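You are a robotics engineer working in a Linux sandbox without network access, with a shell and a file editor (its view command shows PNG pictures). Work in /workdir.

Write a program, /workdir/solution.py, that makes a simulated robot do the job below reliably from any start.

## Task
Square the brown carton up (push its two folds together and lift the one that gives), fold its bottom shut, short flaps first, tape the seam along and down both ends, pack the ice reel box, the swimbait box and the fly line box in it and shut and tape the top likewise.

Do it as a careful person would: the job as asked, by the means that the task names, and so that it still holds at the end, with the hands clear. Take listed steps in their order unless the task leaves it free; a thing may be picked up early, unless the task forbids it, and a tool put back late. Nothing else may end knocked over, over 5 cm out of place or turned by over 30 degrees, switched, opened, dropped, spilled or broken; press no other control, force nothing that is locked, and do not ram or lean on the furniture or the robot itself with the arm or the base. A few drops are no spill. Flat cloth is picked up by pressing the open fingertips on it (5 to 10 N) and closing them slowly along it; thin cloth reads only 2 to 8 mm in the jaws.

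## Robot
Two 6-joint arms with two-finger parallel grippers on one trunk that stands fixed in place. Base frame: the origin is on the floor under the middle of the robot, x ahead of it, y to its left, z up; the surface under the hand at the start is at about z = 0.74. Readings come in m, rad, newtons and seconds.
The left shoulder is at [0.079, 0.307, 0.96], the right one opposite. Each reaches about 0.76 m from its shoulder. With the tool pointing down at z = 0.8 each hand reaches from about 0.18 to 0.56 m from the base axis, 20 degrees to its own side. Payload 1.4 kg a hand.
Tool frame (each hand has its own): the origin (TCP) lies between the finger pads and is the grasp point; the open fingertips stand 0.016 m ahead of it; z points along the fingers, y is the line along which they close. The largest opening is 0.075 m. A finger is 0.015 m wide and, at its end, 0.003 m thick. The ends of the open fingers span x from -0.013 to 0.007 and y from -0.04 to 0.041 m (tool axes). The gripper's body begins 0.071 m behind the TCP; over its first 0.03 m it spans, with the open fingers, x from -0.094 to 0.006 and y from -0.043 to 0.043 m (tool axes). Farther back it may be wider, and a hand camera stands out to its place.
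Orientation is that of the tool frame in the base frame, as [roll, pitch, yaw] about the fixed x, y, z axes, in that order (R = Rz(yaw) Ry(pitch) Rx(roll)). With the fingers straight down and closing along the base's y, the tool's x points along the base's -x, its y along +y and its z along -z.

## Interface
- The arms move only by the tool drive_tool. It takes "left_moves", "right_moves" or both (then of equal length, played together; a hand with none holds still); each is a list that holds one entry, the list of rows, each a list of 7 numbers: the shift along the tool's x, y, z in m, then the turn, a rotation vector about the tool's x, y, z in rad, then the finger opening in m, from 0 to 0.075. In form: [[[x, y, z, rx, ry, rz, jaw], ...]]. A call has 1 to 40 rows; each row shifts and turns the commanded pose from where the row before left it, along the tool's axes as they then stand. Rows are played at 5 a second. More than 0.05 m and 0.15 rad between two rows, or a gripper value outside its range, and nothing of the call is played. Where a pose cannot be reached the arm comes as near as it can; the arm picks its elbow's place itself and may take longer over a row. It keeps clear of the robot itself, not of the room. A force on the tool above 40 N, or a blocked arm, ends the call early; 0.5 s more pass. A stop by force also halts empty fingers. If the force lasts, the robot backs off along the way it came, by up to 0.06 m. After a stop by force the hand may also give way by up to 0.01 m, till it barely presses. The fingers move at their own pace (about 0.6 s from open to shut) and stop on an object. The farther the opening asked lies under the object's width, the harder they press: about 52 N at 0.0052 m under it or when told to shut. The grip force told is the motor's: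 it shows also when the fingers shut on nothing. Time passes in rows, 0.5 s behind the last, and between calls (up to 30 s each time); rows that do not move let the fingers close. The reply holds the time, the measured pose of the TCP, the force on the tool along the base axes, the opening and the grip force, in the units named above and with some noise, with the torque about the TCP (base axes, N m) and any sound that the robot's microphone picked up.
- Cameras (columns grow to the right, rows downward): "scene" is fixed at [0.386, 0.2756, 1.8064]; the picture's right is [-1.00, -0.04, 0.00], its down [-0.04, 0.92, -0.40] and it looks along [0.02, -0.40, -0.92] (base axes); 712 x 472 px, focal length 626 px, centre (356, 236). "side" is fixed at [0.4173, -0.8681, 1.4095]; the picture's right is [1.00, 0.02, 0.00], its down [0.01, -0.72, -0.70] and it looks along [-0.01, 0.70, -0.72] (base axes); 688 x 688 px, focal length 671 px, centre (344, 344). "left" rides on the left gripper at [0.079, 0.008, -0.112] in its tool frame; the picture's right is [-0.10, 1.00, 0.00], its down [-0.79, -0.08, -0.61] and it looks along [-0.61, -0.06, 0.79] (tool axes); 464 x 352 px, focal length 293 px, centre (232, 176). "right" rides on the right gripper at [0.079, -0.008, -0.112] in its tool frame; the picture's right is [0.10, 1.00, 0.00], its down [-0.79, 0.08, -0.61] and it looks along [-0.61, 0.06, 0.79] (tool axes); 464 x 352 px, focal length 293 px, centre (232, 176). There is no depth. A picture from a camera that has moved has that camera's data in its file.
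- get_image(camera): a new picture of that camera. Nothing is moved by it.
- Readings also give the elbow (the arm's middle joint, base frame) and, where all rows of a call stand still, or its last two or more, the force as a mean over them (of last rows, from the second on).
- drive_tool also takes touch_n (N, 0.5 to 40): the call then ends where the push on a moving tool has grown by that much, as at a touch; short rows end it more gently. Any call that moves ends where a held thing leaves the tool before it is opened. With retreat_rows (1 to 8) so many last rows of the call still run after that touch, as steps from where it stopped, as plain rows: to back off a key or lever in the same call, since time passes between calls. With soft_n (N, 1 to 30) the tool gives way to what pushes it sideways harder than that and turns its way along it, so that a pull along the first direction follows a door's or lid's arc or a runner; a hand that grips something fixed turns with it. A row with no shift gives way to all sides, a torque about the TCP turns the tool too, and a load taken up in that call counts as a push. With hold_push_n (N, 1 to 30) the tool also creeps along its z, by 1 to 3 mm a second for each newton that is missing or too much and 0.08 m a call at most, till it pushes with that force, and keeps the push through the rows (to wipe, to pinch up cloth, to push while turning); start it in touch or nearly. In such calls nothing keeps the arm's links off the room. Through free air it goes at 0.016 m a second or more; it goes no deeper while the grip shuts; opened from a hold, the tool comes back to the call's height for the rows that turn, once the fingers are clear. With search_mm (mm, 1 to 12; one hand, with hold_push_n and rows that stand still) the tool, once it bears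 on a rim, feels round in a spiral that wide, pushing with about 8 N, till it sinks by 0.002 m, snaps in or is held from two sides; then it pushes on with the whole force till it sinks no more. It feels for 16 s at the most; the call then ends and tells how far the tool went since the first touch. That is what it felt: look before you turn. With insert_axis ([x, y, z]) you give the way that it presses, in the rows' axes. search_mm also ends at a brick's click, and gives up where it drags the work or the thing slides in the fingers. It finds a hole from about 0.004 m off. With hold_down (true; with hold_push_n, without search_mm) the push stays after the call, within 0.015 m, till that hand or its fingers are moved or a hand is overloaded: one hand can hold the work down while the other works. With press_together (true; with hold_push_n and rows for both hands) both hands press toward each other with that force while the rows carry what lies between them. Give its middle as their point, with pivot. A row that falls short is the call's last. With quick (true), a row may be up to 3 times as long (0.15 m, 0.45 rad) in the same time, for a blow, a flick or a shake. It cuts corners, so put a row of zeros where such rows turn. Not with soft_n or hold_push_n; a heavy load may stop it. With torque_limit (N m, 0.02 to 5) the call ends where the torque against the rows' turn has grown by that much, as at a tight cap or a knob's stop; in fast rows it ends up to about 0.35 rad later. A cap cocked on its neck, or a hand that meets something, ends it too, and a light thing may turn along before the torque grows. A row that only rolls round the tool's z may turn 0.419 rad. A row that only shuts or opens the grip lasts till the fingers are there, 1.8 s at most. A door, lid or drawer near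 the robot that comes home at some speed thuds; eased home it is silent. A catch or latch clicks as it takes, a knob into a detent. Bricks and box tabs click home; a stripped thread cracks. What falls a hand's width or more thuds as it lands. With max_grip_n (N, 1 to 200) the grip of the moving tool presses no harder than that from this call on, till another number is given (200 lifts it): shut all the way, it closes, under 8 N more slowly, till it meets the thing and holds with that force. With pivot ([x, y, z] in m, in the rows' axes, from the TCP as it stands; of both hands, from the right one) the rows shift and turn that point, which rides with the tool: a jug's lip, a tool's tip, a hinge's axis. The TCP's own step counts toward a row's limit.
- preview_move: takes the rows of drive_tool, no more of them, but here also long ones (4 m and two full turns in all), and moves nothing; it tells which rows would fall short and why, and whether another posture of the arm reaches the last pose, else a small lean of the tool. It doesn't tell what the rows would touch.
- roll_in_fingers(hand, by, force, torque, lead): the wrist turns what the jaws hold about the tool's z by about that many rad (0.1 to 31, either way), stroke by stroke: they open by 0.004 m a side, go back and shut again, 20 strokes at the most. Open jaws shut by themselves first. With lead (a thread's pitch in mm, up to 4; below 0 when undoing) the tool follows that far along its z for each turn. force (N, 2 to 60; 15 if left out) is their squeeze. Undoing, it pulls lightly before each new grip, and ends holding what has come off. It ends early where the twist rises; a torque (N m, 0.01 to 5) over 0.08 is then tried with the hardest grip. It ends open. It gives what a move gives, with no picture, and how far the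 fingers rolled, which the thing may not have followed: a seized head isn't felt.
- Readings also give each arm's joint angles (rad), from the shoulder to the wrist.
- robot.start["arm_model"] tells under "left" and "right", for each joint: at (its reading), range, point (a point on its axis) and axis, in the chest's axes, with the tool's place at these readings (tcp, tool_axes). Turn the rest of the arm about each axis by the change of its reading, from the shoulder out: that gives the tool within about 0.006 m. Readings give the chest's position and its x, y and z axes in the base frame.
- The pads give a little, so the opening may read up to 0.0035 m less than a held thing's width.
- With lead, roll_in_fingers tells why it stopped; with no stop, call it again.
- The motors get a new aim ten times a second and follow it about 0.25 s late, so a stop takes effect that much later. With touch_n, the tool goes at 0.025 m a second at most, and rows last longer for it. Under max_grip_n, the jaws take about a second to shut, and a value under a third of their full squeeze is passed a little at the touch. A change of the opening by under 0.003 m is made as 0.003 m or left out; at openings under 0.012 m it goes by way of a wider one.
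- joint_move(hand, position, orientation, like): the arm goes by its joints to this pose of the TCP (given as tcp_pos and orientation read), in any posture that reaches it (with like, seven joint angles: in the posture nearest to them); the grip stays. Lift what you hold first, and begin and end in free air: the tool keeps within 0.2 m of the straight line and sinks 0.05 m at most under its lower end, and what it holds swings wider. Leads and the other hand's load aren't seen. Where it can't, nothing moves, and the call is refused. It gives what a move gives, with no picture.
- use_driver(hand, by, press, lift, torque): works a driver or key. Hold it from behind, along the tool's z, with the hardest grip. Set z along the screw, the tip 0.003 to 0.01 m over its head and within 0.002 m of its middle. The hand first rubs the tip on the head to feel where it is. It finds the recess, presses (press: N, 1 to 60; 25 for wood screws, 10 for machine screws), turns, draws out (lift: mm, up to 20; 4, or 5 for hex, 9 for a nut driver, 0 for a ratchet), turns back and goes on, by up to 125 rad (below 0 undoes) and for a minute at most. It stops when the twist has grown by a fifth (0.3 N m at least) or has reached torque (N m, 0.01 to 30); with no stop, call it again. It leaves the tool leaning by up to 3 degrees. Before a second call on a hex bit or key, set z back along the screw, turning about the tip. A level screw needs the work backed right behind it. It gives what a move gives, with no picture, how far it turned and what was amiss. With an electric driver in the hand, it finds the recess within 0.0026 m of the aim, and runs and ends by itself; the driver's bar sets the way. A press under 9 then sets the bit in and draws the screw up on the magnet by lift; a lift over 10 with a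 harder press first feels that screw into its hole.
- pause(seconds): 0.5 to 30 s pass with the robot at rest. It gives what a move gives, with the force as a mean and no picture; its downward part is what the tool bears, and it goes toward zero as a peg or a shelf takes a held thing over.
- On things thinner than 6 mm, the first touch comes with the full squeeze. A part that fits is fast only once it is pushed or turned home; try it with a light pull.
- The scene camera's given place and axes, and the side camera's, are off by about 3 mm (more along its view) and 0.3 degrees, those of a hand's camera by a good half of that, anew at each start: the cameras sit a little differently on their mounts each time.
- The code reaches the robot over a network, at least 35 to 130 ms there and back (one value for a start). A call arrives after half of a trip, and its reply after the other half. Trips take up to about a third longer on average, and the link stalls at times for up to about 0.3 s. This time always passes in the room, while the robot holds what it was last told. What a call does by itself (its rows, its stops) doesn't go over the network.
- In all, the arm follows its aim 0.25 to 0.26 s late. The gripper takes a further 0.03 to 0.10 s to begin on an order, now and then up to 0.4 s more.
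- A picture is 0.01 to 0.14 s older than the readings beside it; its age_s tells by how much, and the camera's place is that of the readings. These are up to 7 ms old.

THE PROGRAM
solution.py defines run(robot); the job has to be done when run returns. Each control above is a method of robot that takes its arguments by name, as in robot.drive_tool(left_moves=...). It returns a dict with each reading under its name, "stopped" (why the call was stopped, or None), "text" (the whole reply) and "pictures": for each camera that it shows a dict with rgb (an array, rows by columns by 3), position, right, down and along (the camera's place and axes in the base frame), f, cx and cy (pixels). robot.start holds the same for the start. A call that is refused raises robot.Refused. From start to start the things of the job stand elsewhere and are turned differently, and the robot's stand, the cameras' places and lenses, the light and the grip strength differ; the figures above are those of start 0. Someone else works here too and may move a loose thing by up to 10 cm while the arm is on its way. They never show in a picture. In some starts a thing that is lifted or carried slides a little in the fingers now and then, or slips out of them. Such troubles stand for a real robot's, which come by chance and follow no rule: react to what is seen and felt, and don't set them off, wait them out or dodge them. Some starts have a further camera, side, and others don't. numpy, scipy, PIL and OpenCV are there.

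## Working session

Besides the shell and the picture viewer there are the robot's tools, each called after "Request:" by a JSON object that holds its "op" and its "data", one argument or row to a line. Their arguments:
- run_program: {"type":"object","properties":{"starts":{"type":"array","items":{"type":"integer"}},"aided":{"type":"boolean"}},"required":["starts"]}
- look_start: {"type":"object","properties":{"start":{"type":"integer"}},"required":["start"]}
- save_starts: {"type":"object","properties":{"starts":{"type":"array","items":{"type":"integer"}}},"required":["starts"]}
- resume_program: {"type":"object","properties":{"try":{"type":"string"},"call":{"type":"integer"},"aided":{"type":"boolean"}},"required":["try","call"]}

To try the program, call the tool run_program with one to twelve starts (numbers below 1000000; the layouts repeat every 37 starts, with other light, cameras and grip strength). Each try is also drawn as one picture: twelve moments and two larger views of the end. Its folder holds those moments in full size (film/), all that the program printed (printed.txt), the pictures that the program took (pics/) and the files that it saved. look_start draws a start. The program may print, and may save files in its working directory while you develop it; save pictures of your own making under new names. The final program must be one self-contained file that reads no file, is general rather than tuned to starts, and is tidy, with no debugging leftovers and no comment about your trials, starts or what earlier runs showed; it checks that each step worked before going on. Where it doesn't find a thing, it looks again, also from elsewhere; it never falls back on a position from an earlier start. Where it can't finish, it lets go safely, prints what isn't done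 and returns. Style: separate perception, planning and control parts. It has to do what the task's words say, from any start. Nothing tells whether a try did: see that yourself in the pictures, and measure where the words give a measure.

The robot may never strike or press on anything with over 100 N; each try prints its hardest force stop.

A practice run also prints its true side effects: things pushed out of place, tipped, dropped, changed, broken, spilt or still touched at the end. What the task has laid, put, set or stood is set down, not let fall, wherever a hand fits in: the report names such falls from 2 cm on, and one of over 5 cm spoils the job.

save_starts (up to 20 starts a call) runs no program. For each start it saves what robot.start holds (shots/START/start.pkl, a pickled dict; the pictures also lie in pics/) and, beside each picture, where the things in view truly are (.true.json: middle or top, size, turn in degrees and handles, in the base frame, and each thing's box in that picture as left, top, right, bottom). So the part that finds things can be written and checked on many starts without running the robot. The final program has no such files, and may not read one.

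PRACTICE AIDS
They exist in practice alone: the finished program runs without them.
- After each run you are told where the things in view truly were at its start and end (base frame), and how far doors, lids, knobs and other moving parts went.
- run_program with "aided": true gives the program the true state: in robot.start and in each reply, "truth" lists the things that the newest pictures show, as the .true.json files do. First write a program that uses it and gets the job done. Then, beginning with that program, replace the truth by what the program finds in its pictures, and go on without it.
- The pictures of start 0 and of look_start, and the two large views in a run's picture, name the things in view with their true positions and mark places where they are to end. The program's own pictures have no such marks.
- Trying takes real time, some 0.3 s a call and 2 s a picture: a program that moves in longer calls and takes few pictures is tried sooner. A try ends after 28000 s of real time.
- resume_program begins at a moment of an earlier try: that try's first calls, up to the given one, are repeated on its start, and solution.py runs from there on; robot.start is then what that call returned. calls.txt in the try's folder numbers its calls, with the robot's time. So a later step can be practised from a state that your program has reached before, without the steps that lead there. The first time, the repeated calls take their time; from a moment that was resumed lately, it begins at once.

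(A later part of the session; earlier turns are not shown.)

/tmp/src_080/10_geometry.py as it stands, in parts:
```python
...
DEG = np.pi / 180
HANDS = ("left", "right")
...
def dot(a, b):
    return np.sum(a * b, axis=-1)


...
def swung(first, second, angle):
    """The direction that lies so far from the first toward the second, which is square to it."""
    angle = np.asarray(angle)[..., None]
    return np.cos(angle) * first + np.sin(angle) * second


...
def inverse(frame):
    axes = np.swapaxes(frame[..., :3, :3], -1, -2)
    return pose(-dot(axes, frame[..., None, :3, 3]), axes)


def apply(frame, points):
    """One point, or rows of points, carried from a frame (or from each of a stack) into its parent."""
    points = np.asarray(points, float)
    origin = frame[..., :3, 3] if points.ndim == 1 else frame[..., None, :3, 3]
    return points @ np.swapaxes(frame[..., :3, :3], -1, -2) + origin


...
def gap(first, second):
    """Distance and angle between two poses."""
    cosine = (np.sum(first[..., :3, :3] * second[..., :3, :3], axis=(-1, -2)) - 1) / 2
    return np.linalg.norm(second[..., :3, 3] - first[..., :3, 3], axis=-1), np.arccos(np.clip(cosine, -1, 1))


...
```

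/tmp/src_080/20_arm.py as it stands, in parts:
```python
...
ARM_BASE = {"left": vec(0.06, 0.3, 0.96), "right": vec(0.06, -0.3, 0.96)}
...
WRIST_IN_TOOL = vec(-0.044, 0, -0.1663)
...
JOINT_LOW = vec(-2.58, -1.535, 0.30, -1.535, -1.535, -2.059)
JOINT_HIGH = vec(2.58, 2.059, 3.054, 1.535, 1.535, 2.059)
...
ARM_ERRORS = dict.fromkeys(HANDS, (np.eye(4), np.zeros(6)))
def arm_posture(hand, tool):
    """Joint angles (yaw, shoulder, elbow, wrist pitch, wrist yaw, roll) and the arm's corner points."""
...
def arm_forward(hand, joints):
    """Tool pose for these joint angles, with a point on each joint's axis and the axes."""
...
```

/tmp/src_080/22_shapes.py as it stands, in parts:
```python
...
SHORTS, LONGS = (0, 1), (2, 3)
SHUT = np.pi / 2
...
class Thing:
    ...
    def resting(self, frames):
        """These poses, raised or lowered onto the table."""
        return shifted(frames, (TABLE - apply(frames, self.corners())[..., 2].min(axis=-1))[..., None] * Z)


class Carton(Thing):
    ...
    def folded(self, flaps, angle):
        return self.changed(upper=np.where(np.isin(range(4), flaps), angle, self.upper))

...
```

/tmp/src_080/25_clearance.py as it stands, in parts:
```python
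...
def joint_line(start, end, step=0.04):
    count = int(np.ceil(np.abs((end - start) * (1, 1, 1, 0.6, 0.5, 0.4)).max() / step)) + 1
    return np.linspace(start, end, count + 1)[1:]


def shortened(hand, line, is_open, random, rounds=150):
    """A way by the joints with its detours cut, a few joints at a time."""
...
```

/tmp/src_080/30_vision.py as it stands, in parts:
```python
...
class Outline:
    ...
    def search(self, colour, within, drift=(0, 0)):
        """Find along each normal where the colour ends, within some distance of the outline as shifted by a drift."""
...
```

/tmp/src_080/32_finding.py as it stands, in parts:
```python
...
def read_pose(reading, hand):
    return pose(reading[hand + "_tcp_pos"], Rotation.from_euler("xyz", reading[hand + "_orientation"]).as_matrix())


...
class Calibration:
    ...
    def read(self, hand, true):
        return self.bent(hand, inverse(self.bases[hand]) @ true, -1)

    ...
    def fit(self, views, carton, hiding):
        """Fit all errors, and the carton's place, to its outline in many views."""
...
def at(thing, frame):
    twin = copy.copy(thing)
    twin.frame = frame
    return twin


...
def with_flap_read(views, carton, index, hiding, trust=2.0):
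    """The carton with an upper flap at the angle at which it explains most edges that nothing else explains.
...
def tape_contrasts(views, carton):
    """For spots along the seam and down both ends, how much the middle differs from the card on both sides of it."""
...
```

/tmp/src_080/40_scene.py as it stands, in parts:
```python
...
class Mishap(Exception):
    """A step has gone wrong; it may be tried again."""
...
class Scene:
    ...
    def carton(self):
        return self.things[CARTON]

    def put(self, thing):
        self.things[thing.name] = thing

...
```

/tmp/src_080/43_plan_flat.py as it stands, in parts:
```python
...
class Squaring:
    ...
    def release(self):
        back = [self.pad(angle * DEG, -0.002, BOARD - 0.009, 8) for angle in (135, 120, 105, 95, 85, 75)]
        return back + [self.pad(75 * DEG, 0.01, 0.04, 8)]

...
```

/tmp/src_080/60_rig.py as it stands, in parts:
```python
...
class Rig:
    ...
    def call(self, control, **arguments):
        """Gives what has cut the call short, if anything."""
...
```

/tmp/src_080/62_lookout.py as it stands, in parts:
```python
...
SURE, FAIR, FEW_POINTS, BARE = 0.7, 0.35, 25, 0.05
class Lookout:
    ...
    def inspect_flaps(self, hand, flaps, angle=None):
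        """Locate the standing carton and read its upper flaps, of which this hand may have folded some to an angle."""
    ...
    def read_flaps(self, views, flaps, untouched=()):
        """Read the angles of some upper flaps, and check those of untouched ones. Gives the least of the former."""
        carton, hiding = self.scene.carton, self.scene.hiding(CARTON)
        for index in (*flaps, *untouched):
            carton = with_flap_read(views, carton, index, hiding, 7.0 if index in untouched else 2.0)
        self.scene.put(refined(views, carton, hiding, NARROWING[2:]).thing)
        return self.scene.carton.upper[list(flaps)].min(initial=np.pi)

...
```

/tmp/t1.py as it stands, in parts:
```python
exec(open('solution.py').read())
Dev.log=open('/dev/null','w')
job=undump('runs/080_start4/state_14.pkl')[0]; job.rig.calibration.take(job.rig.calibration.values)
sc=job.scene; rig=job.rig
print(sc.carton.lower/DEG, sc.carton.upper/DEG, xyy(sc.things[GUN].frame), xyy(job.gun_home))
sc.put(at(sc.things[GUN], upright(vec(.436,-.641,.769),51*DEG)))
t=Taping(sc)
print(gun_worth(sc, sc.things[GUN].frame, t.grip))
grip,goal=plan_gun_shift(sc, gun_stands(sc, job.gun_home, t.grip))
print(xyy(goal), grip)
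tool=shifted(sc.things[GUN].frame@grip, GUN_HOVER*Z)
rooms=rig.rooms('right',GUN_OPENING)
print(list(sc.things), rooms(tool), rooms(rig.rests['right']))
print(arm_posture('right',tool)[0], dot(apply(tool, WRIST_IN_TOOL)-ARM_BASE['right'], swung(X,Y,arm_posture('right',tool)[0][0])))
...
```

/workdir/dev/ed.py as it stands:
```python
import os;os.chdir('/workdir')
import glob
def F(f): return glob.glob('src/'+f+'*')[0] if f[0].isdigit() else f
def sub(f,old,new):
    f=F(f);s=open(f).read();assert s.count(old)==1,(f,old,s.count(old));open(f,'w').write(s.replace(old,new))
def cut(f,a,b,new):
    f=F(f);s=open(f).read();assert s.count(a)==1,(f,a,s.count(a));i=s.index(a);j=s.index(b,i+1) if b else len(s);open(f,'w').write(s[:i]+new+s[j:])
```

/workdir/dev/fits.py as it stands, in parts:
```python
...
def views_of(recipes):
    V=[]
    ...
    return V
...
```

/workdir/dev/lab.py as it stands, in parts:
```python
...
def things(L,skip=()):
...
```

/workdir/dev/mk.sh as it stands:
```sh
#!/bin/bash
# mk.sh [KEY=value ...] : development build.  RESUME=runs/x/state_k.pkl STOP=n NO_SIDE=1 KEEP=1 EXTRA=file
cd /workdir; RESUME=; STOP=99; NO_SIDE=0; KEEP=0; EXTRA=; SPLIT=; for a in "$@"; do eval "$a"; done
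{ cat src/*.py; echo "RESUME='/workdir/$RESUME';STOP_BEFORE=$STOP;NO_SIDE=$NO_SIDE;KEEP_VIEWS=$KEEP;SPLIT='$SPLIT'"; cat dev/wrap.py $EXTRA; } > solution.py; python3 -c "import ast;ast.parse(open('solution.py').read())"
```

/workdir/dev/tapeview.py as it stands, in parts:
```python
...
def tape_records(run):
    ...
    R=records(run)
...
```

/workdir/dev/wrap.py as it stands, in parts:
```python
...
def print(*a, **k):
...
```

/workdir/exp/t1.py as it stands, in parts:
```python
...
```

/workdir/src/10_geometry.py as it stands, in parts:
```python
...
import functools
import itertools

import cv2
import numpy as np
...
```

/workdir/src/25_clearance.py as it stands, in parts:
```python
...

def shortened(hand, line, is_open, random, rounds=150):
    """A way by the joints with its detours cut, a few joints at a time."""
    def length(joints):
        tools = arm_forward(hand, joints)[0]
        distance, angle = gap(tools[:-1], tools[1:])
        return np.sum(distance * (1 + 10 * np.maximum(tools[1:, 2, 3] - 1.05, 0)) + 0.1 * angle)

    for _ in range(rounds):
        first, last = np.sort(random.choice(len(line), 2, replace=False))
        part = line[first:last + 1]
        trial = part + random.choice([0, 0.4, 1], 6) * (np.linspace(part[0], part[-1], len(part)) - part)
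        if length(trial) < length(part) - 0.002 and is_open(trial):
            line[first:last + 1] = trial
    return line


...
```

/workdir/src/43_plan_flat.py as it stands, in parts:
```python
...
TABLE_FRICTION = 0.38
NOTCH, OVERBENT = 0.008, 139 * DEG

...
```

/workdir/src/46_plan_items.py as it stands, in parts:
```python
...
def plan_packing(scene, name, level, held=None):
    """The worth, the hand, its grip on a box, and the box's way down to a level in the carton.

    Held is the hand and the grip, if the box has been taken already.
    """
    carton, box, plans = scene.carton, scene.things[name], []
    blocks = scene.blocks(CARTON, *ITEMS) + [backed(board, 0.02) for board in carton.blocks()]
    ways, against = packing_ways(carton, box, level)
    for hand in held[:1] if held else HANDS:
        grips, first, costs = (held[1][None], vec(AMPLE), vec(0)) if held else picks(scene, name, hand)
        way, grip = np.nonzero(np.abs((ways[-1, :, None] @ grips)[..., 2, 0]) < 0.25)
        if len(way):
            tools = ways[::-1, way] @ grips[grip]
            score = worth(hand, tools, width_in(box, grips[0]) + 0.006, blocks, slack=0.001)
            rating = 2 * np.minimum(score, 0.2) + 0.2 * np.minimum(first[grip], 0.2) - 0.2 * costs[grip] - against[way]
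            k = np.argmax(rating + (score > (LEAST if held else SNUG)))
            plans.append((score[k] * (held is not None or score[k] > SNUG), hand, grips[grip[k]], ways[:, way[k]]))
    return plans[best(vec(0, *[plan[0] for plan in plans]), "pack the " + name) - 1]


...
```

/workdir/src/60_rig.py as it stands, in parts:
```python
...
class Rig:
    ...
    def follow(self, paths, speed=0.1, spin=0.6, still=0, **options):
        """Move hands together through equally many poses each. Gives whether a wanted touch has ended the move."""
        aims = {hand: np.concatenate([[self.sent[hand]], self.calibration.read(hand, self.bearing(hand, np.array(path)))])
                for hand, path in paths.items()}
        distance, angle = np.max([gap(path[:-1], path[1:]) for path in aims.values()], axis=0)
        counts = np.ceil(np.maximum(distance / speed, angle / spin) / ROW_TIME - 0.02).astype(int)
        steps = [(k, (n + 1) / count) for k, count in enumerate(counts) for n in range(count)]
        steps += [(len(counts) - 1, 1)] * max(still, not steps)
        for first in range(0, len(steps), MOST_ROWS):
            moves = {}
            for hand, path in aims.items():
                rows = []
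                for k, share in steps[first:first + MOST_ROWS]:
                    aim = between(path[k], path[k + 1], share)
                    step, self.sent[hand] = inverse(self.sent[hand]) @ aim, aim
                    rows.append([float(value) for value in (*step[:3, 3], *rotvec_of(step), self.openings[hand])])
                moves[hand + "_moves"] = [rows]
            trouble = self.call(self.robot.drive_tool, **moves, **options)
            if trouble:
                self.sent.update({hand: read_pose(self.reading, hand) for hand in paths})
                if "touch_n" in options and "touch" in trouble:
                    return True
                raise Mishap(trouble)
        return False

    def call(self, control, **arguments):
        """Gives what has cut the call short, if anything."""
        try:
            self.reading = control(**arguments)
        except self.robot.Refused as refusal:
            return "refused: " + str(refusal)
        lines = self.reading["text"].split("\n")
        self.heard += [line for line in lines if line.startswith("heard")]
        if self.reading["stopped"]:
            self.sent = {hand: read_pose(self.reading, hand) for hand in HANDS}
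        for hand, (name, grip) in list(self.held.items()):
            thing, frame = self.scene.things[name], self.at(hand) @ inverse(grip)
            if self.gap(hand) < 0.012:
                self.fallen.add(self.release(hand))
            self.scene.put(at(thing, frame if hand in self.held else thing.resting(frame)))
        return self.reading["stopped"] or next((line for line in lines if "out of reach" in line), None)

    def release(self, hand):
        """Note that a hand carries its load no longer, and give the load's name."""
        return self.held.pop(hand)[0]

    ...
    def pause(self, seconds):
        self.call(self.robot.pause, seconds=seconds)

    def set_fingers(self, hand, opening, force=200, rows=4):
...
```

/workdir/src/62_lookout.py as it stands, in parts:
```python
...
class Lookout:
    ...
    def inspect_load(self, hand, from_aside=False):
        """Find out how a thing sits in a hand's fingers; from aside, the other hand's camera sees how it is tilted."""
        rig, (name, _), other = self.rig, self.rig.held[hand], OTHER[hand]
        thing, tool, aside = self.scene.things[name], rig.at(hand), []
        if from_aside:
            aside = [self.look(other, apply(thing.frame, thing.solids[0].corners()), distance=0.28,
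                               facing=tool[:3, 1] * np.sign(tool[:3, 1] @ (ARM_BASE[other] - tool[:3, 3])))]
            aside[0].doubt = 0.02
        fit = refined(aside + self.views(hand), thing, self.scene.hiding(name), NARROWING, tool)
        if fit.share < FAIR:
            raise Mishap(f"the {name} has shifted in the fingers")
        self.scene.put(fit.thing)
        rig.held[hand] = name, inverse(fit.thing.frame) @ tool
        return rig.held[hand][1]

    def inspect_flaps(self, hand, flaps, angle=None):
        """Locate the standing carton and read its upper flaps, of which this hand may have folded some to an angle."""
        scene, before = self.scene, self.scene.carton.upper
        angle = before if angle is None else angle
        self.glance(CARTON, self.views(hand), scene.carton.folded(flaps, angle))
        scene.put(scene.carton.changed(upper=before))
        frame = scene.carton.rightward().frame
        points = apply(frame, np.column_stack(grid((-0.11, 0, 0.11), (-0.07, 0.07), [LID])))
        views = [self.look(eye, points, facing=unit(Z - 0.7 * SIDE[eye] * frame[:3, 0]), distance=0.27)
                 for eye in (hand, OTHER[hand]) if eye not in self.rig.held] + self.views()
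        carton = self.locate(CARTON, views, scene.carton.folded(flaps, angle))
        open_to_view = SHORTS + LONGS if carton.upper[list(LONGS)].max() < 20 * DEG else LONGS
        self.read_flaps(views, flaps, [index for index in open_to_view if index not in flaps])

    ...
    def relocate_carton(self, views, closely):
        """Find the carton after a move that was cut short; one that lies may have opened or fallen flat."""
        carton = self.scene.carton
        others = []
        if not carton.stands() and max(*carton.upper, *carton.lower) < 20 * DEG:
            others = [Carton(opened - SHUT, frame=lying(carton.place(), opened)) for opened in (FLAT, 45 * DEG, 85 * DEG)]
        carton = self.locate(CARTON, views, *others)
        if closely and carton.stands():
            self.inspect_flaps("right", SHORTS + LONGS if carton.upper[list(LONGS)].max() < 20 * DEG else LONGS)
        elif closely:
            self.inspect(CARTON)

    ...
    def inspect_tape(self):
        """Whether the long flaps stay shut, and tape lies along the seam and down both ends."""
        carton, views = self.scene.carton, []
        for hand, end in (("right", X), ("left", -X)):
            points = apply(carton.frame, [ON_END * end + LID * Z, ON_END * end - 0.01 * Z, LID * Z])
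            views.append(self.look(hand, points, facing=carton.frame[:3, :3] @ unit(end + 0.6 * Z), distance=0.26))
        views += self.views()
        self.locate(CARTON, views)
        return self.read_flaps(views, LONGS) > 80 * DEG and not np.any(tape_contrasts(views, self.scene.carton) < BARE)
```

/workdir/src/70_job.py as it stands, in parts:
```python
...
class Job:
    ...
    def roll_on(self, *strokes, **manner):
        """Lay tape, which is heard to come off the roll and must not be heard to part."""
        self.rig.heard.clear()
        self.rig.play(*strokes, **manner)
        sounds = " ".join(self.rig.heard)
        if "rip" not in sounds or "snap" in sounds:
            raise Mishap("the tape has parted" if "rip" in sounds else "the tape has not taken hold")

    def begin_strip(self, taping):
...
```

```bash
cd /workdir; cat > /tmp/t2.py <<'E'
import sys
sys.argv=['x']
exec(open('/workdir/dev/tapeview.py').read())
for run in glob.glob('runs/080_*')+glob.glob('runs/07[5-9]*'):
    try: R=tape_records(run)
    except Exception as e: print(run,'none');continue
    for r in R:
        views=views_of(r[3]);c=r[6].folded(LONGS,SHUT);hid=r[5][0]
        print(run,r[0],[[round(with_flap_read(views,c,i,hid,t).upper[i]/DEG) for i in LONGS] for t in (0,2,4,7)], [r[2][n]['now'] for n in r[2] if n in('front bottom flap','back bottom flap')])
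E
python3 /tmp/t2.py
```

```text
runs/080_start19 279 [[90, 90], [90, 90], [90, 90], [90, 90]] [90.3, 90.3]
runs/080_start13 336 [[76, 90], [76, 90], [76, 90], [90, 90]] [90.3, 90.3]
runs/080_start13 439 [[90, 90], [90, 90], [90, 90], [90, 90]] [90.3, 90.3]
runs/080_start13 439 [[90, 90], [90, 90], [90, 90], [90, 90]] [90.3, 90.3]
runs/080_start3 299 [[86, 84], [88, 84], [88, 84], [88, 84]] [90.3, 90.3]
runs/080_start1 344 [[90, 90], [90, 90], [90, 90], [90, 90]] [90.3, 90.3]
runs/080_start4 368 [[88, 78], [88, 84], [88, 84], [90, 86]] [90.3, 90.3]
runs/080_start4 368 [[88, 78], [88, 84], [88, 84], [90, 86]] [90.3, 90.3]
runs/075_start6 none
runs/078_start0 none
runs/079_start0 none
runs/077_start1 317 [[88, 90], [88, 90], [90, 90], [90, 90]] [90.3, 90.3]
runs/077_start5 309 [[88, 88], [88, 88], [88, 88], [88, 88]] [90.4, 90.3]
runs/075_start5 none
runs/077_start0 310 [[88, 90], [88, 90], [90, 90], [90, 90]] [90.3, 90.3]
```

```bash
cd /workdir; cat > /tmp/e1.py <<'E'
exec(open('/workdir/dev/ed.py').read())
sub('70','''        sounds = " ".join(self.rig.heard)
        if "rip" not in sounds or "snap" in sounds:
            raise Mishap("the tape has parted" if "rip" in sounds else "the tape has not taken hold")
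''','''        sounds = [sound for sound in self.rig.heard if sound in ("rip", "snap")]
        if sounds[:1] != ["rip"]:
            raise Mishap("the tape has parted" if sounds else "the tape has not taken hold")
''')
sub('70','"""Lay tape, which is heard to come off the roll and must not be heard to part."""','"""Lay tape, which must be heard to come off the roll before anything is heard to part."""')
cut('60','''        lines = self.reading["text"].split("\\n")''','    def release(','''        lines, trouble = self.reading["text"].split("\\n"), self.reading["stopped"]
        self.heard += [sound for line in lines if line.startswith("heard") for sound in re.findall(r"\\w+", line)]
        if trouble:
            self.sent = {hand: read_pose(self.reading, hand) for hand in HANDS}
        for hand, (name, grip) in list(self.held.items()):
            thing, frame = self.scene.things[name], self.at(hand) @ inverse(grip)
            if self.gap(hand) < 0.012 or f"({hand} hand): the held thing left" in str(trouble):
                self.fallen.add(self.release(hand))
                frame, trouble = thing.resting(frame), f"the {name} has slipped out of the fingers"
            self.scene.put(at(thing, frame))
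        return trouble or next((line for line in lines if "out of reach" in line), None)

''')
sub('10','import itertools\n','import itertools\nimport re\n')
sub('60','"touch" in trouble','"as was asked" in trouble')
sub('60','''        self.call(self.robot.pause, seconds=seconds)
''','''        if trouble := self.call(self.robot.pause, seconds=seconds):
            raise Mishap(trouble)
''')
sub('62','''        return self.read_flaps(views, LONGS) > 80 * DEG and not np.any(tape_contrasts(views, self.scene.carton) < BARE)''',
'''        if self.read_flaps(views, LONGS) < 66 * DEG:
            return False
        self.scene.put(self.scene.carton.folded(range(4), SHUT))
        return not np.any(tape_contrasts(views, self.scene.carton) < BARE)''')
sub('62','''self.inspect_flaps("right", SHORTS + LONGS if carton.upper[list(LONGS)].max() < 20 * DEG else LONGS)''','self.inspect_flaps("right")')
sub('62','def inspect_flaps(self, hand, flaps, angle=None):','def inspect_flaps(self, hand, flaps=(), angle=0):')
sub('62','        angle = before if angle is None else angle\n','')
sub('62','        if fit.share < FAIR:\n            raise Mishap(f"the {name} has shifted','        if fit.share < (FAIR + SURE) / 2:\n            raise Mishap(f"the {name} has shifted')
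sub('46','blocks, slack=0.001)','blocks, slack=0.005 if held else 0.001)')
sub('43','139 * DEG','136.5 * DEG')
cut('25','def shortened(',None,'''def shortened(line, tools_along, is_open, random, rounds=150):
    """A way by the joints with its detours cut, a few joints at a time."""
    def length(joints):
        tools = tools_along(joints)
        distance, angle = gap(tools[:-1], tools[1:])
        return np.sum(distance * (1 + 10 * np.maximum(tools[1:, 2, 3] - 1.05, 0)) + 0.1 * angle)

    for _ in range(rounds):
        first, last = np.sort(random.choice(len(line), 2, replace=False))
        part = line[first:last + 1]
        trial = part + random.choice([0, 0.4, 1], 6) * (np.linspace(part[0], part[-1], len(part)) - part)
        if length(trial) < length(part) - 0.002 and is_open(trial):
            line[first:last + 1] = trial
    return line


def free_path(hand, start, goal, rooms, wanted=0.025, attempts=1500):
    """Tool poses along a way by the joints that keeps all of rooms(tools) over the wanted clearance, or None.

    Close to either end the way may be as tight as that end is.
    """
    def tools_along(line):
        return base @ arm_forward(hand, line)[0]

    def is_open(line):
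        tools = tools_along(line)
        need = np.min([least + 0.25 * np.maximum(gap(tools, end)[0] - 0.03, -0.008)[:, None] for end, least in tight], axis=0)
        ahead = dot(apply(tools, WRIST_IN_TOOL) - ARM_BASE[hand], swung(X, Y, line[:, 0]))
        return ahead.min() > 0.08 and np.all(rooms(tools) >= np.minimum(need, wanted))

    base, offsets = ARM_ERRORS[hand]
    low, high = JOINT_LOW + offsets, JOINT_HIGH + offsets
    ends = [np.clip(arm_posture(hand, inverse(base) @ tool)[0], low + 0.02, high - 0.02) for tool in (start, goal)]
    tight = [(tool, rooms(tool)) for tool in (start, goal, *map(tools_along, ends))]
    if is_open(joint_line(*ends)):
        return [*tools_along(joint_line(*ends)), goal]
    random, trees = np.random.default_rng(0), [[[end]] for end in ends]
    for attempt in range(attempts):
        grown, other = trees[attempt % 2], trees[1 - attempt % 2]
        branch = grown[random.integers(len(grown))]
        step = random.normal(size=6) * (0.5, 0.5, 0.5, 1, 1, 1) - (0, 0.3, 0.2, 0, 0, 0)
        joints = np.clip(branch[-1] + step * random.choice([0.1, 0.3, 0.6]), low + 0.1, high - 0.1)
        if is_open(joint_line(branch[-1], joints)):
            grown.append(branch + [joints])
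            for twig in sorted(other, key=lambda b: np.linalg.norm(b[-1] - joints))[:2]:
                if is_open(joint_line(joints, twig[-1])):
                    way = (grown[-1] + twig[::-1])[::1 - 2 * (attempt % 2)]
                    line = np.vstack([way[0], *map(joint_line, way, way[1:])])
                    return [*tools_along(shortened(line, tools_along, is_open, random)[1:]), goal]
    return None

''')
E
python3 /tmp/e1.py; tail -c 100 src/25_* | od -c | tail -3; dev/mk.sh; python3 /tmp/t1.py; grep -h heard runs/080_*/log.txt | sed 's/.*heard/heard/' | sort | uniq -c | sort -rn; cat src/45_* src/42_*
```

```text
0000120   l   ]  \n                   r   e   t   u   r   n       N   o
0000140   n   e  \n  \n
0000144
[90.    89.97  84.037 88.114] [90.001 89.969 44.816 46.774] (0.419,-0.587,0.769,17) (0.419,-0.592,0.769,11)
[-0.398]
(0.420,-0.595,0.769,35) [[ 0.985  0.    -0.174 -0.045]
 [ 0.    -1.     0.    -0.017]
 [-0.174  0.    -0.985 -0.008]
 [ 0.     0.     0.     1.   ]]
['brown carton', 'leaflet', 'tape gun'] [0.196 0.278 0.026 0.065 0.217 0.041 0.26 ] [0.186 0.416 0.378 0.171 0.207 0.041 0.247]
[-0.847  1.365  0.182  1.507 -0.172  1.402] 0.5311186396917515
False
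     16 heard: snap']
      8 heard: rip, snap, rip']
      8 heard: rip, rip']
      7 heard: rip, rip, rip, rip']
      5 heard: rip, rip, rip']
      4 heard: rip']
      2 heard: rip, snap, rip, rip']
# ----------------------------------------------------------------------------------------------
# Planning: moving and turning the squared carton
# ----------------------------------------------------------------------------------------------

def carry_way(thing, goal, lift):
    """Poses from where a thing is to a goal, a little over the table all the way. It rolls about a level axis."""
    shares, tipping = np.linspace(0, 1, 9), cross(goal[2, :3], thing.frame[2, :3])
    roll = unit(tipping + 1e-9) * np.arccos(np.clip(goal[2, :3] @ thing.frame[2, :3], -1, 1))
    way = between(thing.frame, goal @ pose(axes=rot(-roll)), shares) @ pose(axes=rot(shares[:, None] * roll))
    return shifted(thing.resting(way), lift * Z)


def way_room(scene, carton, ways):
    """How far the carton stays from other things and from the robot's body, on one way or on each of several."""
    points = apply(ways, at(carton, pose()).hull().rim(0, 0.04))
    return clearance(with_radii(points, np.zeros(points.shape[-2])), scene.blocks(CARTON) + TRUNK).min(axis=0)


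def sliding_ways(hand, carton, grips, goal):
    """For each grip, the carton's way along the table."""
    return np.repeat(carry_way(carton, goal, 0.002)[:, None], len(grips), axis=1)


def swinging_ways(hand, carton, grips, goal, lift=0.04):
    """For each grip, a way through the air on which the arm's joints turn evenly."""
    ends = [arm_posture(hand, shifted(frame, lift * Z) @ grips)[0] for frame in (carton.frame, goal)]
    ways = arm_forward(hand, np.linspace(*ends, 17))[0] @ inverse(grips)
    return shifted(carton.resting(ways), lift * Z)


def plan_pinch(scene, goals, ways_to=sliding_ways):
    """The worth, the hand, its grip on an upper flap, where it comes from, and the carton's way to one of the goals.

    The first goals are preferred.
    """
    carton, plans = scene.carton, []
    all_grips, all_hovers, fits = pinches(carton)
    hull, leeway = at(carton, pose()).hull(), max(0.01 - way_room(scene, carton, carton.frame[None]), 0)
    for hand in HANDS:
        first = pinch_worths(scene, hand, carton.frame @ all_grips, carton.frame @ all_hovers, fits)
        good = np.argsort(-first)[:min(np.sum(first > LEAST), 400)]
        for rank, goal in enumerate(goals if len(good) else ()):
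            ends = pinch_worths(scene, hand, goal @ all_grips[good], goal @ all_hovers[good], first[good])
            order = np.argsort(-ends)[:40]
            grips, hovers = all_grips[good[order]], all_hovers[good[order]]
            ways = ways_to(hand, carton, grips, goal)
            links = arm_balls(hand, ways @ grips, 0)[..., LINKS, :]
            from_links = (hull.distance(apply(inverse(ways), links[..., :3])) - links[..., 3]).min(axis=(0, 2))
            room = np.minimum(way_room(scene, carton, ways[::2]) + leeway, from_links - 0.004)
            score = worth(hand, ways[::2] @ grips, 0.01, scene.blocks(CARTON) + [TABLE_BLOCK],
                          score=np.minimum(ends[order], PER_METRE * room))
            k = score.argmax()
            plans.append((score[k] - 0.002 * rank, hand, grips[k], hovers[k], np.concatenate([ways[:, k], goal[None]])))
    return plans[best(vec(0, *[plan[0] for plan in plans]), "move the carton") - 1]


class Pads:
    """Candidate poses that set a pad of the open hand on a wall, so near its edge that the other finger is beyond it.

    The carton hangs between two pads as from a stiff hinge. They take it by the corner that stays uppermost
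    in a roll, and turn with it only till it would tip by itself.
    """

    SHARES = np.clip(np.arange(-1, 10) / 8, 0, 1)

    def __init__(self, scene, hand, side, up):
        carton = scene.carton
        round_about, tilt, finger = grid(np.arange(0, 360, 10) * DEG, np.arange(25, 51, 5) * DEG, vec(-1, 1))
        inward = swung(cross(Z, side), Z, round_about)
        along, closing = swung(inward, -side, tilt), finger[:, None] * swung(-side, -inward, tilt)
        spot = side * OUTSIDE / 2 + np.clip(np.round(carton.frame[2, :3] + up), 0.021 - OUTSIDE / 2, (0, 0.0575, 0.068))
        slips = np.interp(self.SHARES, (0, 0.1, 0.65, 1), (0, 0.1, 0.1, 0.45)) * SHUT
        self.hand, self.side, self.blocks = hand, side, scene.blocks(CARTON) + [TABLE_BLOCK]
        self.points = PAD_EDGE * np.where(finger[:, None] > 0, 1, (1, -1, 1))
        grips = placed(self.points, tool_axes(along, cross(closing, along)), spot)
        grips = [turned(grips, slip * cross(carton.frame[2, :3], up), spot) for slip in slips]
        self.grips = carton.seats[int(side[0] < 0)] @ np.array(grips)
        self.besides = shifted(self.grips[[0, -1]], 0.012 * side)
        self.hovers = self.besides @ pose(-0.03 * Z)
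        fits = clearance(moved_balls(self.besides, both_fingers(OPEN)), carton.solids).min(axis=0) > 0.007
        self.score = worth(hand, [carton.frame @ self.hovers[0]], OPEN, self.blocks + [carton.hull()], score=AMPLE * fits)

    def tools(self, way):
        """The candidates' poses as they come to the wall, carry the carton along a way and leave."""
        coming, leaving = ([way[end] @ poses[end] for poses in (self.hovers, self.besides, self.grips)] for end in (0, -1))
        return np.array([*coming, *way[:, None] @ self.grips, *leaving[::-1]])

    def worths(self, way):
        tools = [*(way[:, None] @ shifted(self.grips, -0.012 * self.side))[1::2], way[-1] @ self.hovers[1]]
        return worth(self.hand, tools, OPEN, self.blocks, score=self.score)

    def stroke(self, way, index):
        forces = np.pad(-SQUEEZE * way[:, :3, :3] @ self.side, ((3, 3), (0, 0)))
        return Stroke(self.hand, self.tools(way)[:, index], forces, self.points[index])


def plan_squeeze(scene, goals):
    """The worth, the strokes and the goal of a move of the carton between both hands, which hold its end walls."""
    carton = scene.carton
    pair = {hand: Pads(scene, hand, X * SIDE[hand] * np.sign(carton.frame[1, 0]), goals[0][2, :3]) for hand in HANDS}

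    def carry(rank):
        way = np.concatenate([carton.frame[None], carry_way(carton, goals[rank], 0.008), goals[rank][None]])
        room = PER_METRE * way_room(scene, carton, way[2:])
        picks, score = best_pair({hand: pads.tools(way)[4:13:4] for hand, pads in pair.items()},
                                 {hand: np.minimum(pads.worths(way), room) for hand, pads in pair.items()},
                                 dict.fromkeys(HANDS, OPEN), "take the carton between them", count=20)
        return score - 0.002 * rank, [pair[hand].stroke(way, picks[hand]) for hand in HANDS], goals[rank]

    return best_plan(carry, range(len(goals)), lambda plan: plan[0])


# ----------------------------------------------------------------------------------------------
# Planning: where to look from, and where to wait
# ----------------------------------------------------------------------------------------------

@functools.cache
def postures(hand):
    """Many roomy postures of an arm over the table, as joint angles and tool poses."""
    random = np.random.default_rng(0)
    joints = random.uniform(JOINT_LOW + 0.2, JOINT_HIGH - 0.2, (200000, 6))
    joints[:, 0] = SIDE[hand] * random.uniform(-1.3, 0.7, len(joints))
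    tools = arm_forward(hand, joints)[0]
    x, _, z = tools[:, :3, 3].T
    keep = (x > 0.2) & (z > 0.8) & (z < 1.15) & (tools[:, 2, 2] < 0.2)
    keep &= np.abs(arm_posture(hand, tools)[0] - joints).max(axis=-1) < 0.01
    joints, tools = joints[keep], tools[keep]
    keep = own_room(arm_balls(hand, tools, OPEN)) > 0.04
    return joints[keep], tools[keep]


def stride(first, second):
    """How far apart two postures are, by the joint that takes longest."""
    return np.abs((first - second) * (1, 1, 1, 0.6, 0.5, 0.4)).max(axis=-1)


def plan_look(scene, hand, mount, now, other_arm, points, unlike=(), facing=None, distance=0.33):
    """A tool pose from which the hand's camera sees the points: near to the present one and unlike earlier ones.

    Where the points lie on a face, facing is its normal.
    """
    joints, tools = postures(hand)
    cameras = tools @ mount
    across, down, depth = np.moveaxis(apply(inverse(cameras), points), -1, 0)
    seen = (depth > 0.14) & (np.abs(across) < 0.7 * depth) & (down > -0.54 * depth) & (down < 0.2 * depth)
    score = seen.mean(axis=1) - 2 * np.abs(depth.mean(axis=1) - distance)
    score -= 0.15 * stride(joints, arm_posture(hand, now)[0])
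    if len(unlike):
        earlier = arm_posture(hand, np.array(unlike))[0]
        score += 0.5 * np.minimum(np.linalg.norm(joints[:, None] - earlier, axis=-1).min(axis=1), 1.6)
    if facing is not None:
        score += 1.5 * np.minimum(unit(cameras[:, :3, 3] - points.mean(axis=0)) @ facing, 0.75)
    order = np.argsort(-score)[:1500]
    balls = arm_balls(hand, tools[order], OPEN)
    order = order[(clearance(balls, scene.blocks() + [TABLE_BLOCK]) > 0.04) & (apart(balls, other_arm) > 0.25)][:80]
    if not len(order):
        raise NoWay("the arms find no way to take a look")
    hidden = [np.any([block.hides(eye, points) for block in TRUNK + scene.blocks()
                      if block.distance(points).max() > 0.005], axis=0).mean() for eye in cameras[order, :3, 3]]
    return tools[order[np.argmax(score[order] - hidden)]]


def plan_rest(hand, eyes):
    """A pose to wait in, drawn back to the side, that hides little of the work from these fixed cameras."""
    yaw, out, height = grid(SIDE[hand] * np.arange(0.2, 1.3, 0.2), vec(0.2, 0.25), vec(0.96, 1.04, 1.12))
    outward = swung(X, Y, yaw)
    tools = pose(ARM_BASE[hand] * (1, 1, 0) + out[:, None] * outward + height[:, None] * Z,
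                 tool_axes(swung(-Z, outward, 3 * (height - 0.9)), -outward))
    balls = arm_balls(hand, tools, OPEN)[:, PALM.start:]
    score = np.minimum(reach_margin(hand, tools), 0.3) + 5 * np.minimum(own_room(arm_balls(hand, tools, OPEN)), 0.04)
    points = np.column_stack(grid(np.linspace(0.25, 0.55, 5), np.linspace(-0.35, 0.15, 7), (0.76, 0.9)))
    for eye in eyes:
        rays, toward = unit(points - eye), balls[..., :3] - eye
        misses = np.sqrt(dot(toward, toward)[..., None] - np.maximum(toward @ rays.T, 0) ** 2) - balls[..., 3:]
        score -= (misses.min(axis=1) < 0).mean(axis=1) + (np.linalg.norm(toward, axis=-1).min(axis=1) < 0.2)
    return tools[np.argmax(score - 0.05 * np.abs(np.abs(yaw) - 0.6))]


def plan_withdrawal(scene, hand, tool, opening, other_arm, load=None):
    """A short straight way out from wherever a hand has stopped."""
    back = -tool[:3, 2]
    home = unit((ARM_BASE[hand] + 0.2 * X - tool[:3, 3]) * (1, 1, 0))
    ways = unit(np.array([back, back + Z, Z + 0.01 * back, Z + home, back + home + Z, back + home, Z - home]))
    ends = shifted(tool, np.vstack([length * ways for length in (0.09, 0.06, 0.03)]))
    blocks = [block for thing in scene.things.values() for block in thing.blocks()] + TRUNK + [TABLE_BLOCK]
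    rooms = [np.minimum(clearance(balls, blocks), spacing(balls, other_arm) - 0.03)
             for balls in (arm_balls(hand, shifted(tool, share * (ends[:, :3, 3] - tool[:3, 3])), opening, load)
                           for share in (0.25, 0.5, 1))]
    score = np.minimum(rooms, 0.05).sum(axis=0) + np.minimum(reach_margin(hand, ends) - LEAST, 0)
    return ends[np.argmax(score)]
```

```bash
cd /workdir; for s in 1 3 4 13 19; do echo == $s; grep -E "heard|roller\[" runs/080_start$s/log.txt | grep -v travel | sed -E 's/^(\[[0-9]+) [0-9]+s\] +([a-z_!]+).*(roller\[[^]]*\] true\[[^]]*\]).*/\1 \2 \3/; s/ +/ /g' | cut -c1-90 | head -24 | paste -sd'|' | sed 's/roller//g; s/heard: //g; s/\. / /g; s/\.\]/]/g'; done
```

```text
== 1
[298 tape [154 -0 -9] true[157 2 -4]|[310 539s] ! ['rip']|[310 roll_on [112 -5 36] true[120 -0 40]|[314 550s] ! ['rip, rip, rip, rip']|[314 roll_on [36 -4 57] true[40 2 63]|[320 566s] ! ['rip, rip, rip, rip']|[321 roll_on [-142 0 38] true[-144 4 41]|[327 582s] ! ['rip, rip']|[327 roll_on [-113 -10 -12] true[-120 -1 -9]|[328 587s] ! ['snap']|[328 end_strip [-163 2 -1] true[-164 5 3]|[616 tape [154 -1 -9] true[154 1 -3]|[628 1083s] ! ['rip, snap, rip']|[628 roll_on [118 -2 37] true[127 1 42]|[631 withdraw [62 -9 38] true[66 -3 42]|[632 withdraw [ 63 -9 129] true[ 66 -3 134]|[633 1098s] ! ['snap']|[685 tape [154 0 -7] true[156 -1 -3]|[697 1196s] ! ['rip, snap, rip']|[697 roll_on [119 -2 37] true[128 -0 41]|[700 withdraw [ 63 -10 37] true[66 -5 40]|[701 withdraw [ 64 -9 127] true[ 68 -5 131]|[702 1211s] ! ['snap']|[753 tape [152 -0 -9] true[153 1 -5]
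== 3
[250 tape [157 -3 -13] true[159 3 -11]|[262 457s] ! ['rip']|[262 roll_on [118 -4 36] true[127 0 38]|[266 468s] ! ['rip, rip, rip']|[266 roll_on [41 0 59] true[45 6 63]|[272 484s] ! ['rip, rip, rip, rip']|[273 roll_on [-138 1 36] true[-139 6 39]|[280 499s] ! ['rip, rip']|[280 roll_on [-116 -9 -16] true[-120 2 -13]|[281 505s] ! ['snap']|[281 end_strip [-161 2 -3] true[-163 6 -1]
== 4
[317 tape [159 2 -10] true[159 -4 -7]|[329 569s] ! ['rip']|[329 roll_on [110 -1 35] true[115 -4 37]|[333 578s] ! ['rip, rip, rip']|[333 roll_on [44 4 59] true[48 2 64]|[339 594s] ! ['rip, rip, rip, rip']|[340 roll_on [-137 4 39] true[-139 7 40]|[347 609s] ! ['rip, rip']|[347 roll_on [-116 -6 -18] true[-123 3 -17]|[348 615s] ! ['snap']|[348 end_strip [-158 7 -2] true[-162 7 -1]
== 13
[286 tape [156 -1 -9] true[155 1 -5]|[299 542s] ! ['rip, rip']|[299 roll_on [119 -5 36] true[125 -4 39]|[303 550s] ! ['rip, rip, rip']|[303 roll_on [37 -3 59] true[42 -2 63]|[309 566s] ! ['rip, rip, rip, rip']|[310 roll_on [-141 -0 37] true[-140 -1 37]|[317 582s] ! ['rip, rip']|[317 roll_on [-120 -6 -17] true[-123 -3 -17]|[318 587s] ! ['snap']|[318 end_strip [-160 -2 -6] true[-159 -3 -6]|[387 tape [155 -0 -9] true[156 -3 -6]|[400 719s] ! ['rip, rip']|[400 roll_on [117 -5 34] true[124 -5 36]|[404 728s] ! ['rip, rip, rip']|[404 roll_on [39 -3 60] true[44 -4 63]|[411 745s] ! ['rip, rip, rip, rip']|[412 roll_on [-142 0 37] true[-138 -3 37]|[419 760s] ! ['rip, rip']|[419 roll_on [-117 -8 -14] true[-118 -6 -16]|[420 766s] ! ['snap']|[420 end_strip [-162 1 -4] true[-160 -3 -4]
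== 19
[233 tape [153 -2 -11] true[152 3 -9]|[245 447s] ! ['rip']|[245 roll_on [115 -3 41] true[122 1 44]|[249 457s] ! ['rip, rip, rip']|[249 roll_on [32 -3 59] true[34 2 64]|[255 474s] ! ['rip, rip, rip, rip']|[256 roll_on [-140 1 42] true[-144 4 42]|[262 489s] ! ['rip, rip']|[262 roll_on [-117 -13 -11] true[-123 -2 -11]|[263 495s] ! ['snap']|[263 end_strip [-161 2 2] true[-167 3 1]|[622 tape [155 -1 -9] true[151 2 -5]|[634 1106s] ! ['rip, snap, rip']|[634 roll_on [119 -0 37] true[126 1 41]|[637 withdraw [63 -6 39] true[66 -1 41]|[638 withdraw [ 65 -6 129] true[ 65 -2 132]|[639 1122s] ! ['snap']|[690 tape [154 -1 -8] true[151 3 -4]|[702 1220s] ! ['rip, snap, rip']|[702 roll_on [118 -1 38] true[124 1 41]|[705 withdraw [62 -9 38] true[63 -2 40]|[706 withdraw [ 62 -10 130] true[ 62 -3 133]|[707 1236s] ! ['snap']|[760 tape [152 -0 -7] true[151 3 -3]
```

```bash
cd /workdir; python3 - <<'E'
import glob,re,numpy as np
for f in sorted(glob.glob('runs/*/log.txt')):
    L=open(f).read().split('\n');step=''
    for i,l in enumerate(L):
        if '=====' in l: step=l.split('===== ')[1][:22]
        m=re.search(r'MOVED (.*?) \[(.*?)\] (\S+) -> \[(.*?)\] (\S+)',l)
        if m:
            a,b=[np.array(eval(m.group(k))) for k in (2,4)]
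            prev=[x for x in L[max(0,i-3):i] if '|' in x]
            if np.linalg.norm(a-b)>.035 and abs(a[2]-.76)<.012 and abs(b[2]-a[2])<.003 and not any(k in ' '.join(L[max(0,i-4):i+2]) for k in('set_down','lay_gun','pull','fingers')): print(f[5:-8],step,l[:12],m.group(1),a[:2],b[:2],m.group(3),m.group(5),prev[-1][10:70] if prev else '')
E
grep -l "brown carton is not where" runs/*/printed.txt
```

```text
077_start0 1 making room real=78 [34 76s]     swimbait box [0.503 0.061] [ 0.497 -0.001] -95.0 -96.0 
077_start0 9 packing the ice reel [432 747s]   ice reel box [0.4   0.046] [0.388 0.338] 127.0 156.0  withdraw:2208 | l[0.369 0.054 0.87 ] e[ 18. -23. -19.] 0.2d
077_start0 9 packing the ice reel [432 747s]   fly line box [0.313 0.256] [0.264 0.308] -95.0 -110.0  withdraw:2208 | l[0.369 0.054 0.87 ] e[ 18. -23. -19.] 0.2d
077_start1 2 laying the carton st [77 136s]    fly line box [0.448 0.347] [0.511 0.298] 153.0 149.0 
080_start1 14 taping the top real [649 1121s]  fly line box [ 0.392 -0.221] [ 0.342 -0.185] 140.0 138.0 ] inspect_flaps:2426>travel | r[ 0.425 -0.263  0.906] e[-2. 
080_start1 14 taping the top real [718 1233s]  ice reel box [ 0.439 -0.163] [ 0.403 -0.129] 140.0 132.0 ] inspect_flaps:2426>travel | r[ 0.376 -0.263  0.982] e[-1. 
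080_start1 14 taping the top real [720 1237s]  fly line box [ 0.397 -0.221] [ 0.349 -0.18 ] 135.0 132.0 ] inspect_flaps:2426>travel | l[ 0.388 -0.052  0.933] e[-0. 
080_start1 14 taping the top real [788 1353s]  fly line box [ 0.398 -0.222] [ 0.351 -0.183] 135.0 133.0 ] inspect_flaps:2426>travel | l[ 0.388 -0.052  0.934] e[-1. 
080_start1 14 taping the top real [856 1466s]  fly line box [ 0.398 -0.222] [ 0.351 -0.183] 135.0 132.0 ] inspect_flaps:2426>travel | l[ 0.388 -0.053  0.933] e[-1. 
080_start1 14 taping the top real [922 1574s]  fly line box [ 0.399 -0.221] [ 0.352 -0.181] 135.0 132.0 ] inspect_flaps:2426>travel | r[ 0.425 -0.261  0.907] e[-1. 
080_start19 14 taping the top real [655 1141s]  ice reel box [ 0.448 -0.164] [ 0.398 -0.131] -37.0 -37.0 ] inspect_flaps:2426>travel | r[ 0.376 -0.265  0.982] e[-1. 
080_start19 14 taping the top real [657 1144s]  fly line box [ 0.403 -0.221] [ 0.352 -0.187] 140.0 139.0 ] inspect_flaps:2426>travel | l[ 0.366 -0.079  0.98 ] e[0. 0
080_start19 14 taping the top real [723 1255s]  ice reel box [ 0.452 -0.167] [ 0.408 -0.129] -43.0 -45.0 ] inspect_flaps:2426>travel | r[ 0.376 -0.264  0.983] e[-1. 
080_start19 14 taping the top real [793 1367s]  ice reel box [ 0.452 -0.169] [ 0.408 -0.13 ] -43.0 -46.0 ] inspect_flaps:2426>travel | r[ 0.376 -0.264  0.982] e[-1. 
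080_start19 14 taping the top real [862 1476s]  ice reel box [ 0.453 -0.169] [ 0.405 -0.13 ] -43.0 -45.0 ] inspect_flaps:2426>travel | r[ 0.376 -0.264  0.983] e[-2. 
080_start19 14 taping the top real [931 1586s]  ice reel box [ 0.452 -0.169] [ 0.408 -0.132] -43.0 -45.0 ] inspect_flaps:2426>travel | r[ 0.376 -0.263  0.982] e[-1. 
080_start2 1 making room real=97 [40 90s]     ice reel box [0.359 0.145] [0.334 0.094] -146.0 -146.0 
runs/045_start0/printed.txt
runs/045_start7/printed.txt
runs/046_start7/printed.txt
runs/057_start7/printed.txt
runs/077_start1/printed.txt
```

```bash
cd /workdir; for r in 077_start1 057_start7; do grep -B4 -A1 "carton is not where" runs/$r/log.txt | sed -E 's/ +/ /g' | cut -c1-200|head -14; done; grep -B3 "\[77 136s\]    MOVED" runs/077_start1/log.txt | sed -E 's/ +/ /g'| cut -c1-200; grep -n "=====" runs/077_start1/log.txt | head -5; grep "MOVED\|PRINT" runs/077_start1/log.txt | head
```

```text
[542 1212s] approach:2448>travel | l[0.481 0.165 0.982] e[ 0. -1. 0.] 0.3d F[-2. 1. -1.] g34 held[-5. 0. 1.] 
[545 1212s] fit brown carton 122 310 0.39
[545 1212s] find brown carton 125 307 0.41 3
[545 1212s] LOC brown carton (0.508,0.158,0.795,-13) ['sc', 'si', 'le'] err[ -18.2 -21. -108.1] -0.6d lean0.6 up[ 0. -0. 3. 2.] w87 b 90? 90 90 90 t 1 -4 0 -1 @0.509,0.104,0.903 y167 t163
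PRINT trying again: the brown carton is not where it was
[546 1216s] withdraw:2208 | l[0.453 0.181 1.065] e[-1. -1. -1.] 0.2d F[-3. -0. -2.] g34 held[-4. -3. 1.] w87 b 90? 90 90 90 t 1 -4 0 -1 @0.509,0.104,0.903 y167 t163
--
[564 1246s] find brown carton 127 406 0.31 4
[564 1246s] find brown carton 146 369 0.40 4
[564 1246s] FOUND brown carton (0.514,0.170,0.795,-10) err[ -8.7 -9.8 -108.1] +2.2d lean0.3 up[-0. 0. -1. 0.] w87 b 90 90 90 90 t 1 -4 0 -1 @0.509,0.104,0.903 y167 t163
[564 1246s] LOC brown carton (0.514,0.170,0.795,-10) ['sc', 'si', 'le', 'ri'] err[ -8.7 -9.8 -108.1] +2.2d lean0.3 up[-0. 0. -1. 0.] w87 b 90 90 90 90 t 1 -4 0 -1 @0.509,0.104,0.903 y167 t163
PRINT trying again: the brown carton is not where it was
[565 1258s] clear_hands:2430>travel | r[ 0.268 -0.442 1.04 ] e[ 2. -1. -0.] 0.9d F[-0. 0. -0.] g0 
[483 784s] approach:2303>travel | r[ 0.438 -0.187 0.829] e[-0. -1. 1.] 0.3d F[ 1. -0. 0.] g40 
[487 784s] fit brown carton 161 283 0.57
[487 784s] find brown carton 165 289 0.57 4
[487 784s] LOC brown carton (0.435,-0.048,0.818,-91) ['sc', 'si', 'le', 'ri'] err[-53.6 -1.2 29.2] -3.2d lean-1.7 up[ 0. -0. -1. 0.] w87 b 90 90 90 90 t -0 -0 1 -0 @0.489,-0.049,0.866 y92 t90
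PRINT trying again: the brown carton is not where it was
[488 788s] withdraw:2100 | l[0.418 0.14 0.906] e[ 2. 0. -1.] 0.7d F[ 1. -1. -0.] g40 w87 b 90 90 90 90 t -0 -0 1 -0 @0.489,-0.049,0.866 y92 t90
--
[498 807s] find brown carton 100 295 0.34 3
[498 807s] find brown carton 264 301 0.88 3
[498 807s] FOUND brown carton (0.413,-0.047,0.792,-88) err[ 0.4 2.1 -73.6] +0.1d lean-2.3 up[ 0. -1. 0. 0.] w87? b 90 90? 90 90 t -0 -0? 1 -0 @0.489,-0.049,0.866 y92 t90
[498 807s] LOC brown carton (0.413,-0.047,0.792,-88) ['sc', 'si', 'le'] err[ 0.4 2.1 -73.6] +0.1d lean-2.3 up[ 0. -1. 0. 0.] w87? b 90 90? 90 90 t -0 -0? 1 -0 @0.489,-0.049,0.866 y92 t90
PRINT trying again: the brown carton is not where it was
[499 818s] recover:2290>travel | l[0.27 0.443 0.962] e[3. 2. 2.] 0.8d F[ 1. -1. 1.] g30 
--
[75 127s] LOC ice reel box (0.315,0.347,0.760,-106) ['sc', 'si', 'le'] err[-4.6 1.6 0. ] -0.2d tilt0 
[76 129s] pause (0.5,) w2 b 0 -0 0 0 t 0? -0 0? 0 @0.393,-0.163,0.742 y-74 t0
[76 129s] ===== 2 laying the carton straight real=149
[77 136s] MOVED fly line box [0.448, 0.347, 0.757] 153.0 -> [0.511, 0.298, 0.757] 149.0 0
2:[1 1s] ===== 0 finding the things real=1
32:[33 67s] ===== 1 making room real=70
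72:[76 129s] ===== 2 laying the carton straight real=149
82:[88 149s] ===== 3 squaring the carton up real=174
101:[111 200s] ===== 4 standing the carton bottom up real=234
[77 136s]    MOVED fly line box [0.448, 0.347, 0.757] 153.0 -> [0.511, 0.298, 0.757] 149.0 0
[395 709s]    MOVED ice reel box [0.42, 0.064, 0.778] 129.0 -> [0.421, 0.066, 0.767] 128.0 0
PRINT trying again: the fly line box is not where it was
PRINT trying again: stopped in row 19 (left hand): the force on the tool passed its limit at 44 N (the readings are from after the stop); the commanded pose is now the measured one
[422 747s]    MOVED ice reel box [0.421, 0.066, 0.767] 128.0 -> [0.501, 0.121, 0.787] 155.0 83
[422 747s]    MOVED swimbait box [0.422, 0.245, 0.755] 161.0 -> [0.423, 0.252, 0.755] 163.0 0
[423 749s]    MOVED ice reel box [0.501, 0.121, 0.787] 155.0 -> [0.505, 0.121, 0.79] 153.0 86
[423 749s]    MOVED swimbait box [0.423, 0.252, 0.755] 163.0 -> [0.427, 0.253, 0.765] 162.0 9
[424 750s]    MOVED fly line box [0.534, 0.28, 0.781] 148.0 -> [0.545, 0.306, 0.766] 157.0 90
[425 752s]    MOVED ice reel box [0.507, 0.119, 0.789] 154.0 -> [0.5, 0.118, 0.778] 160.0 71
```

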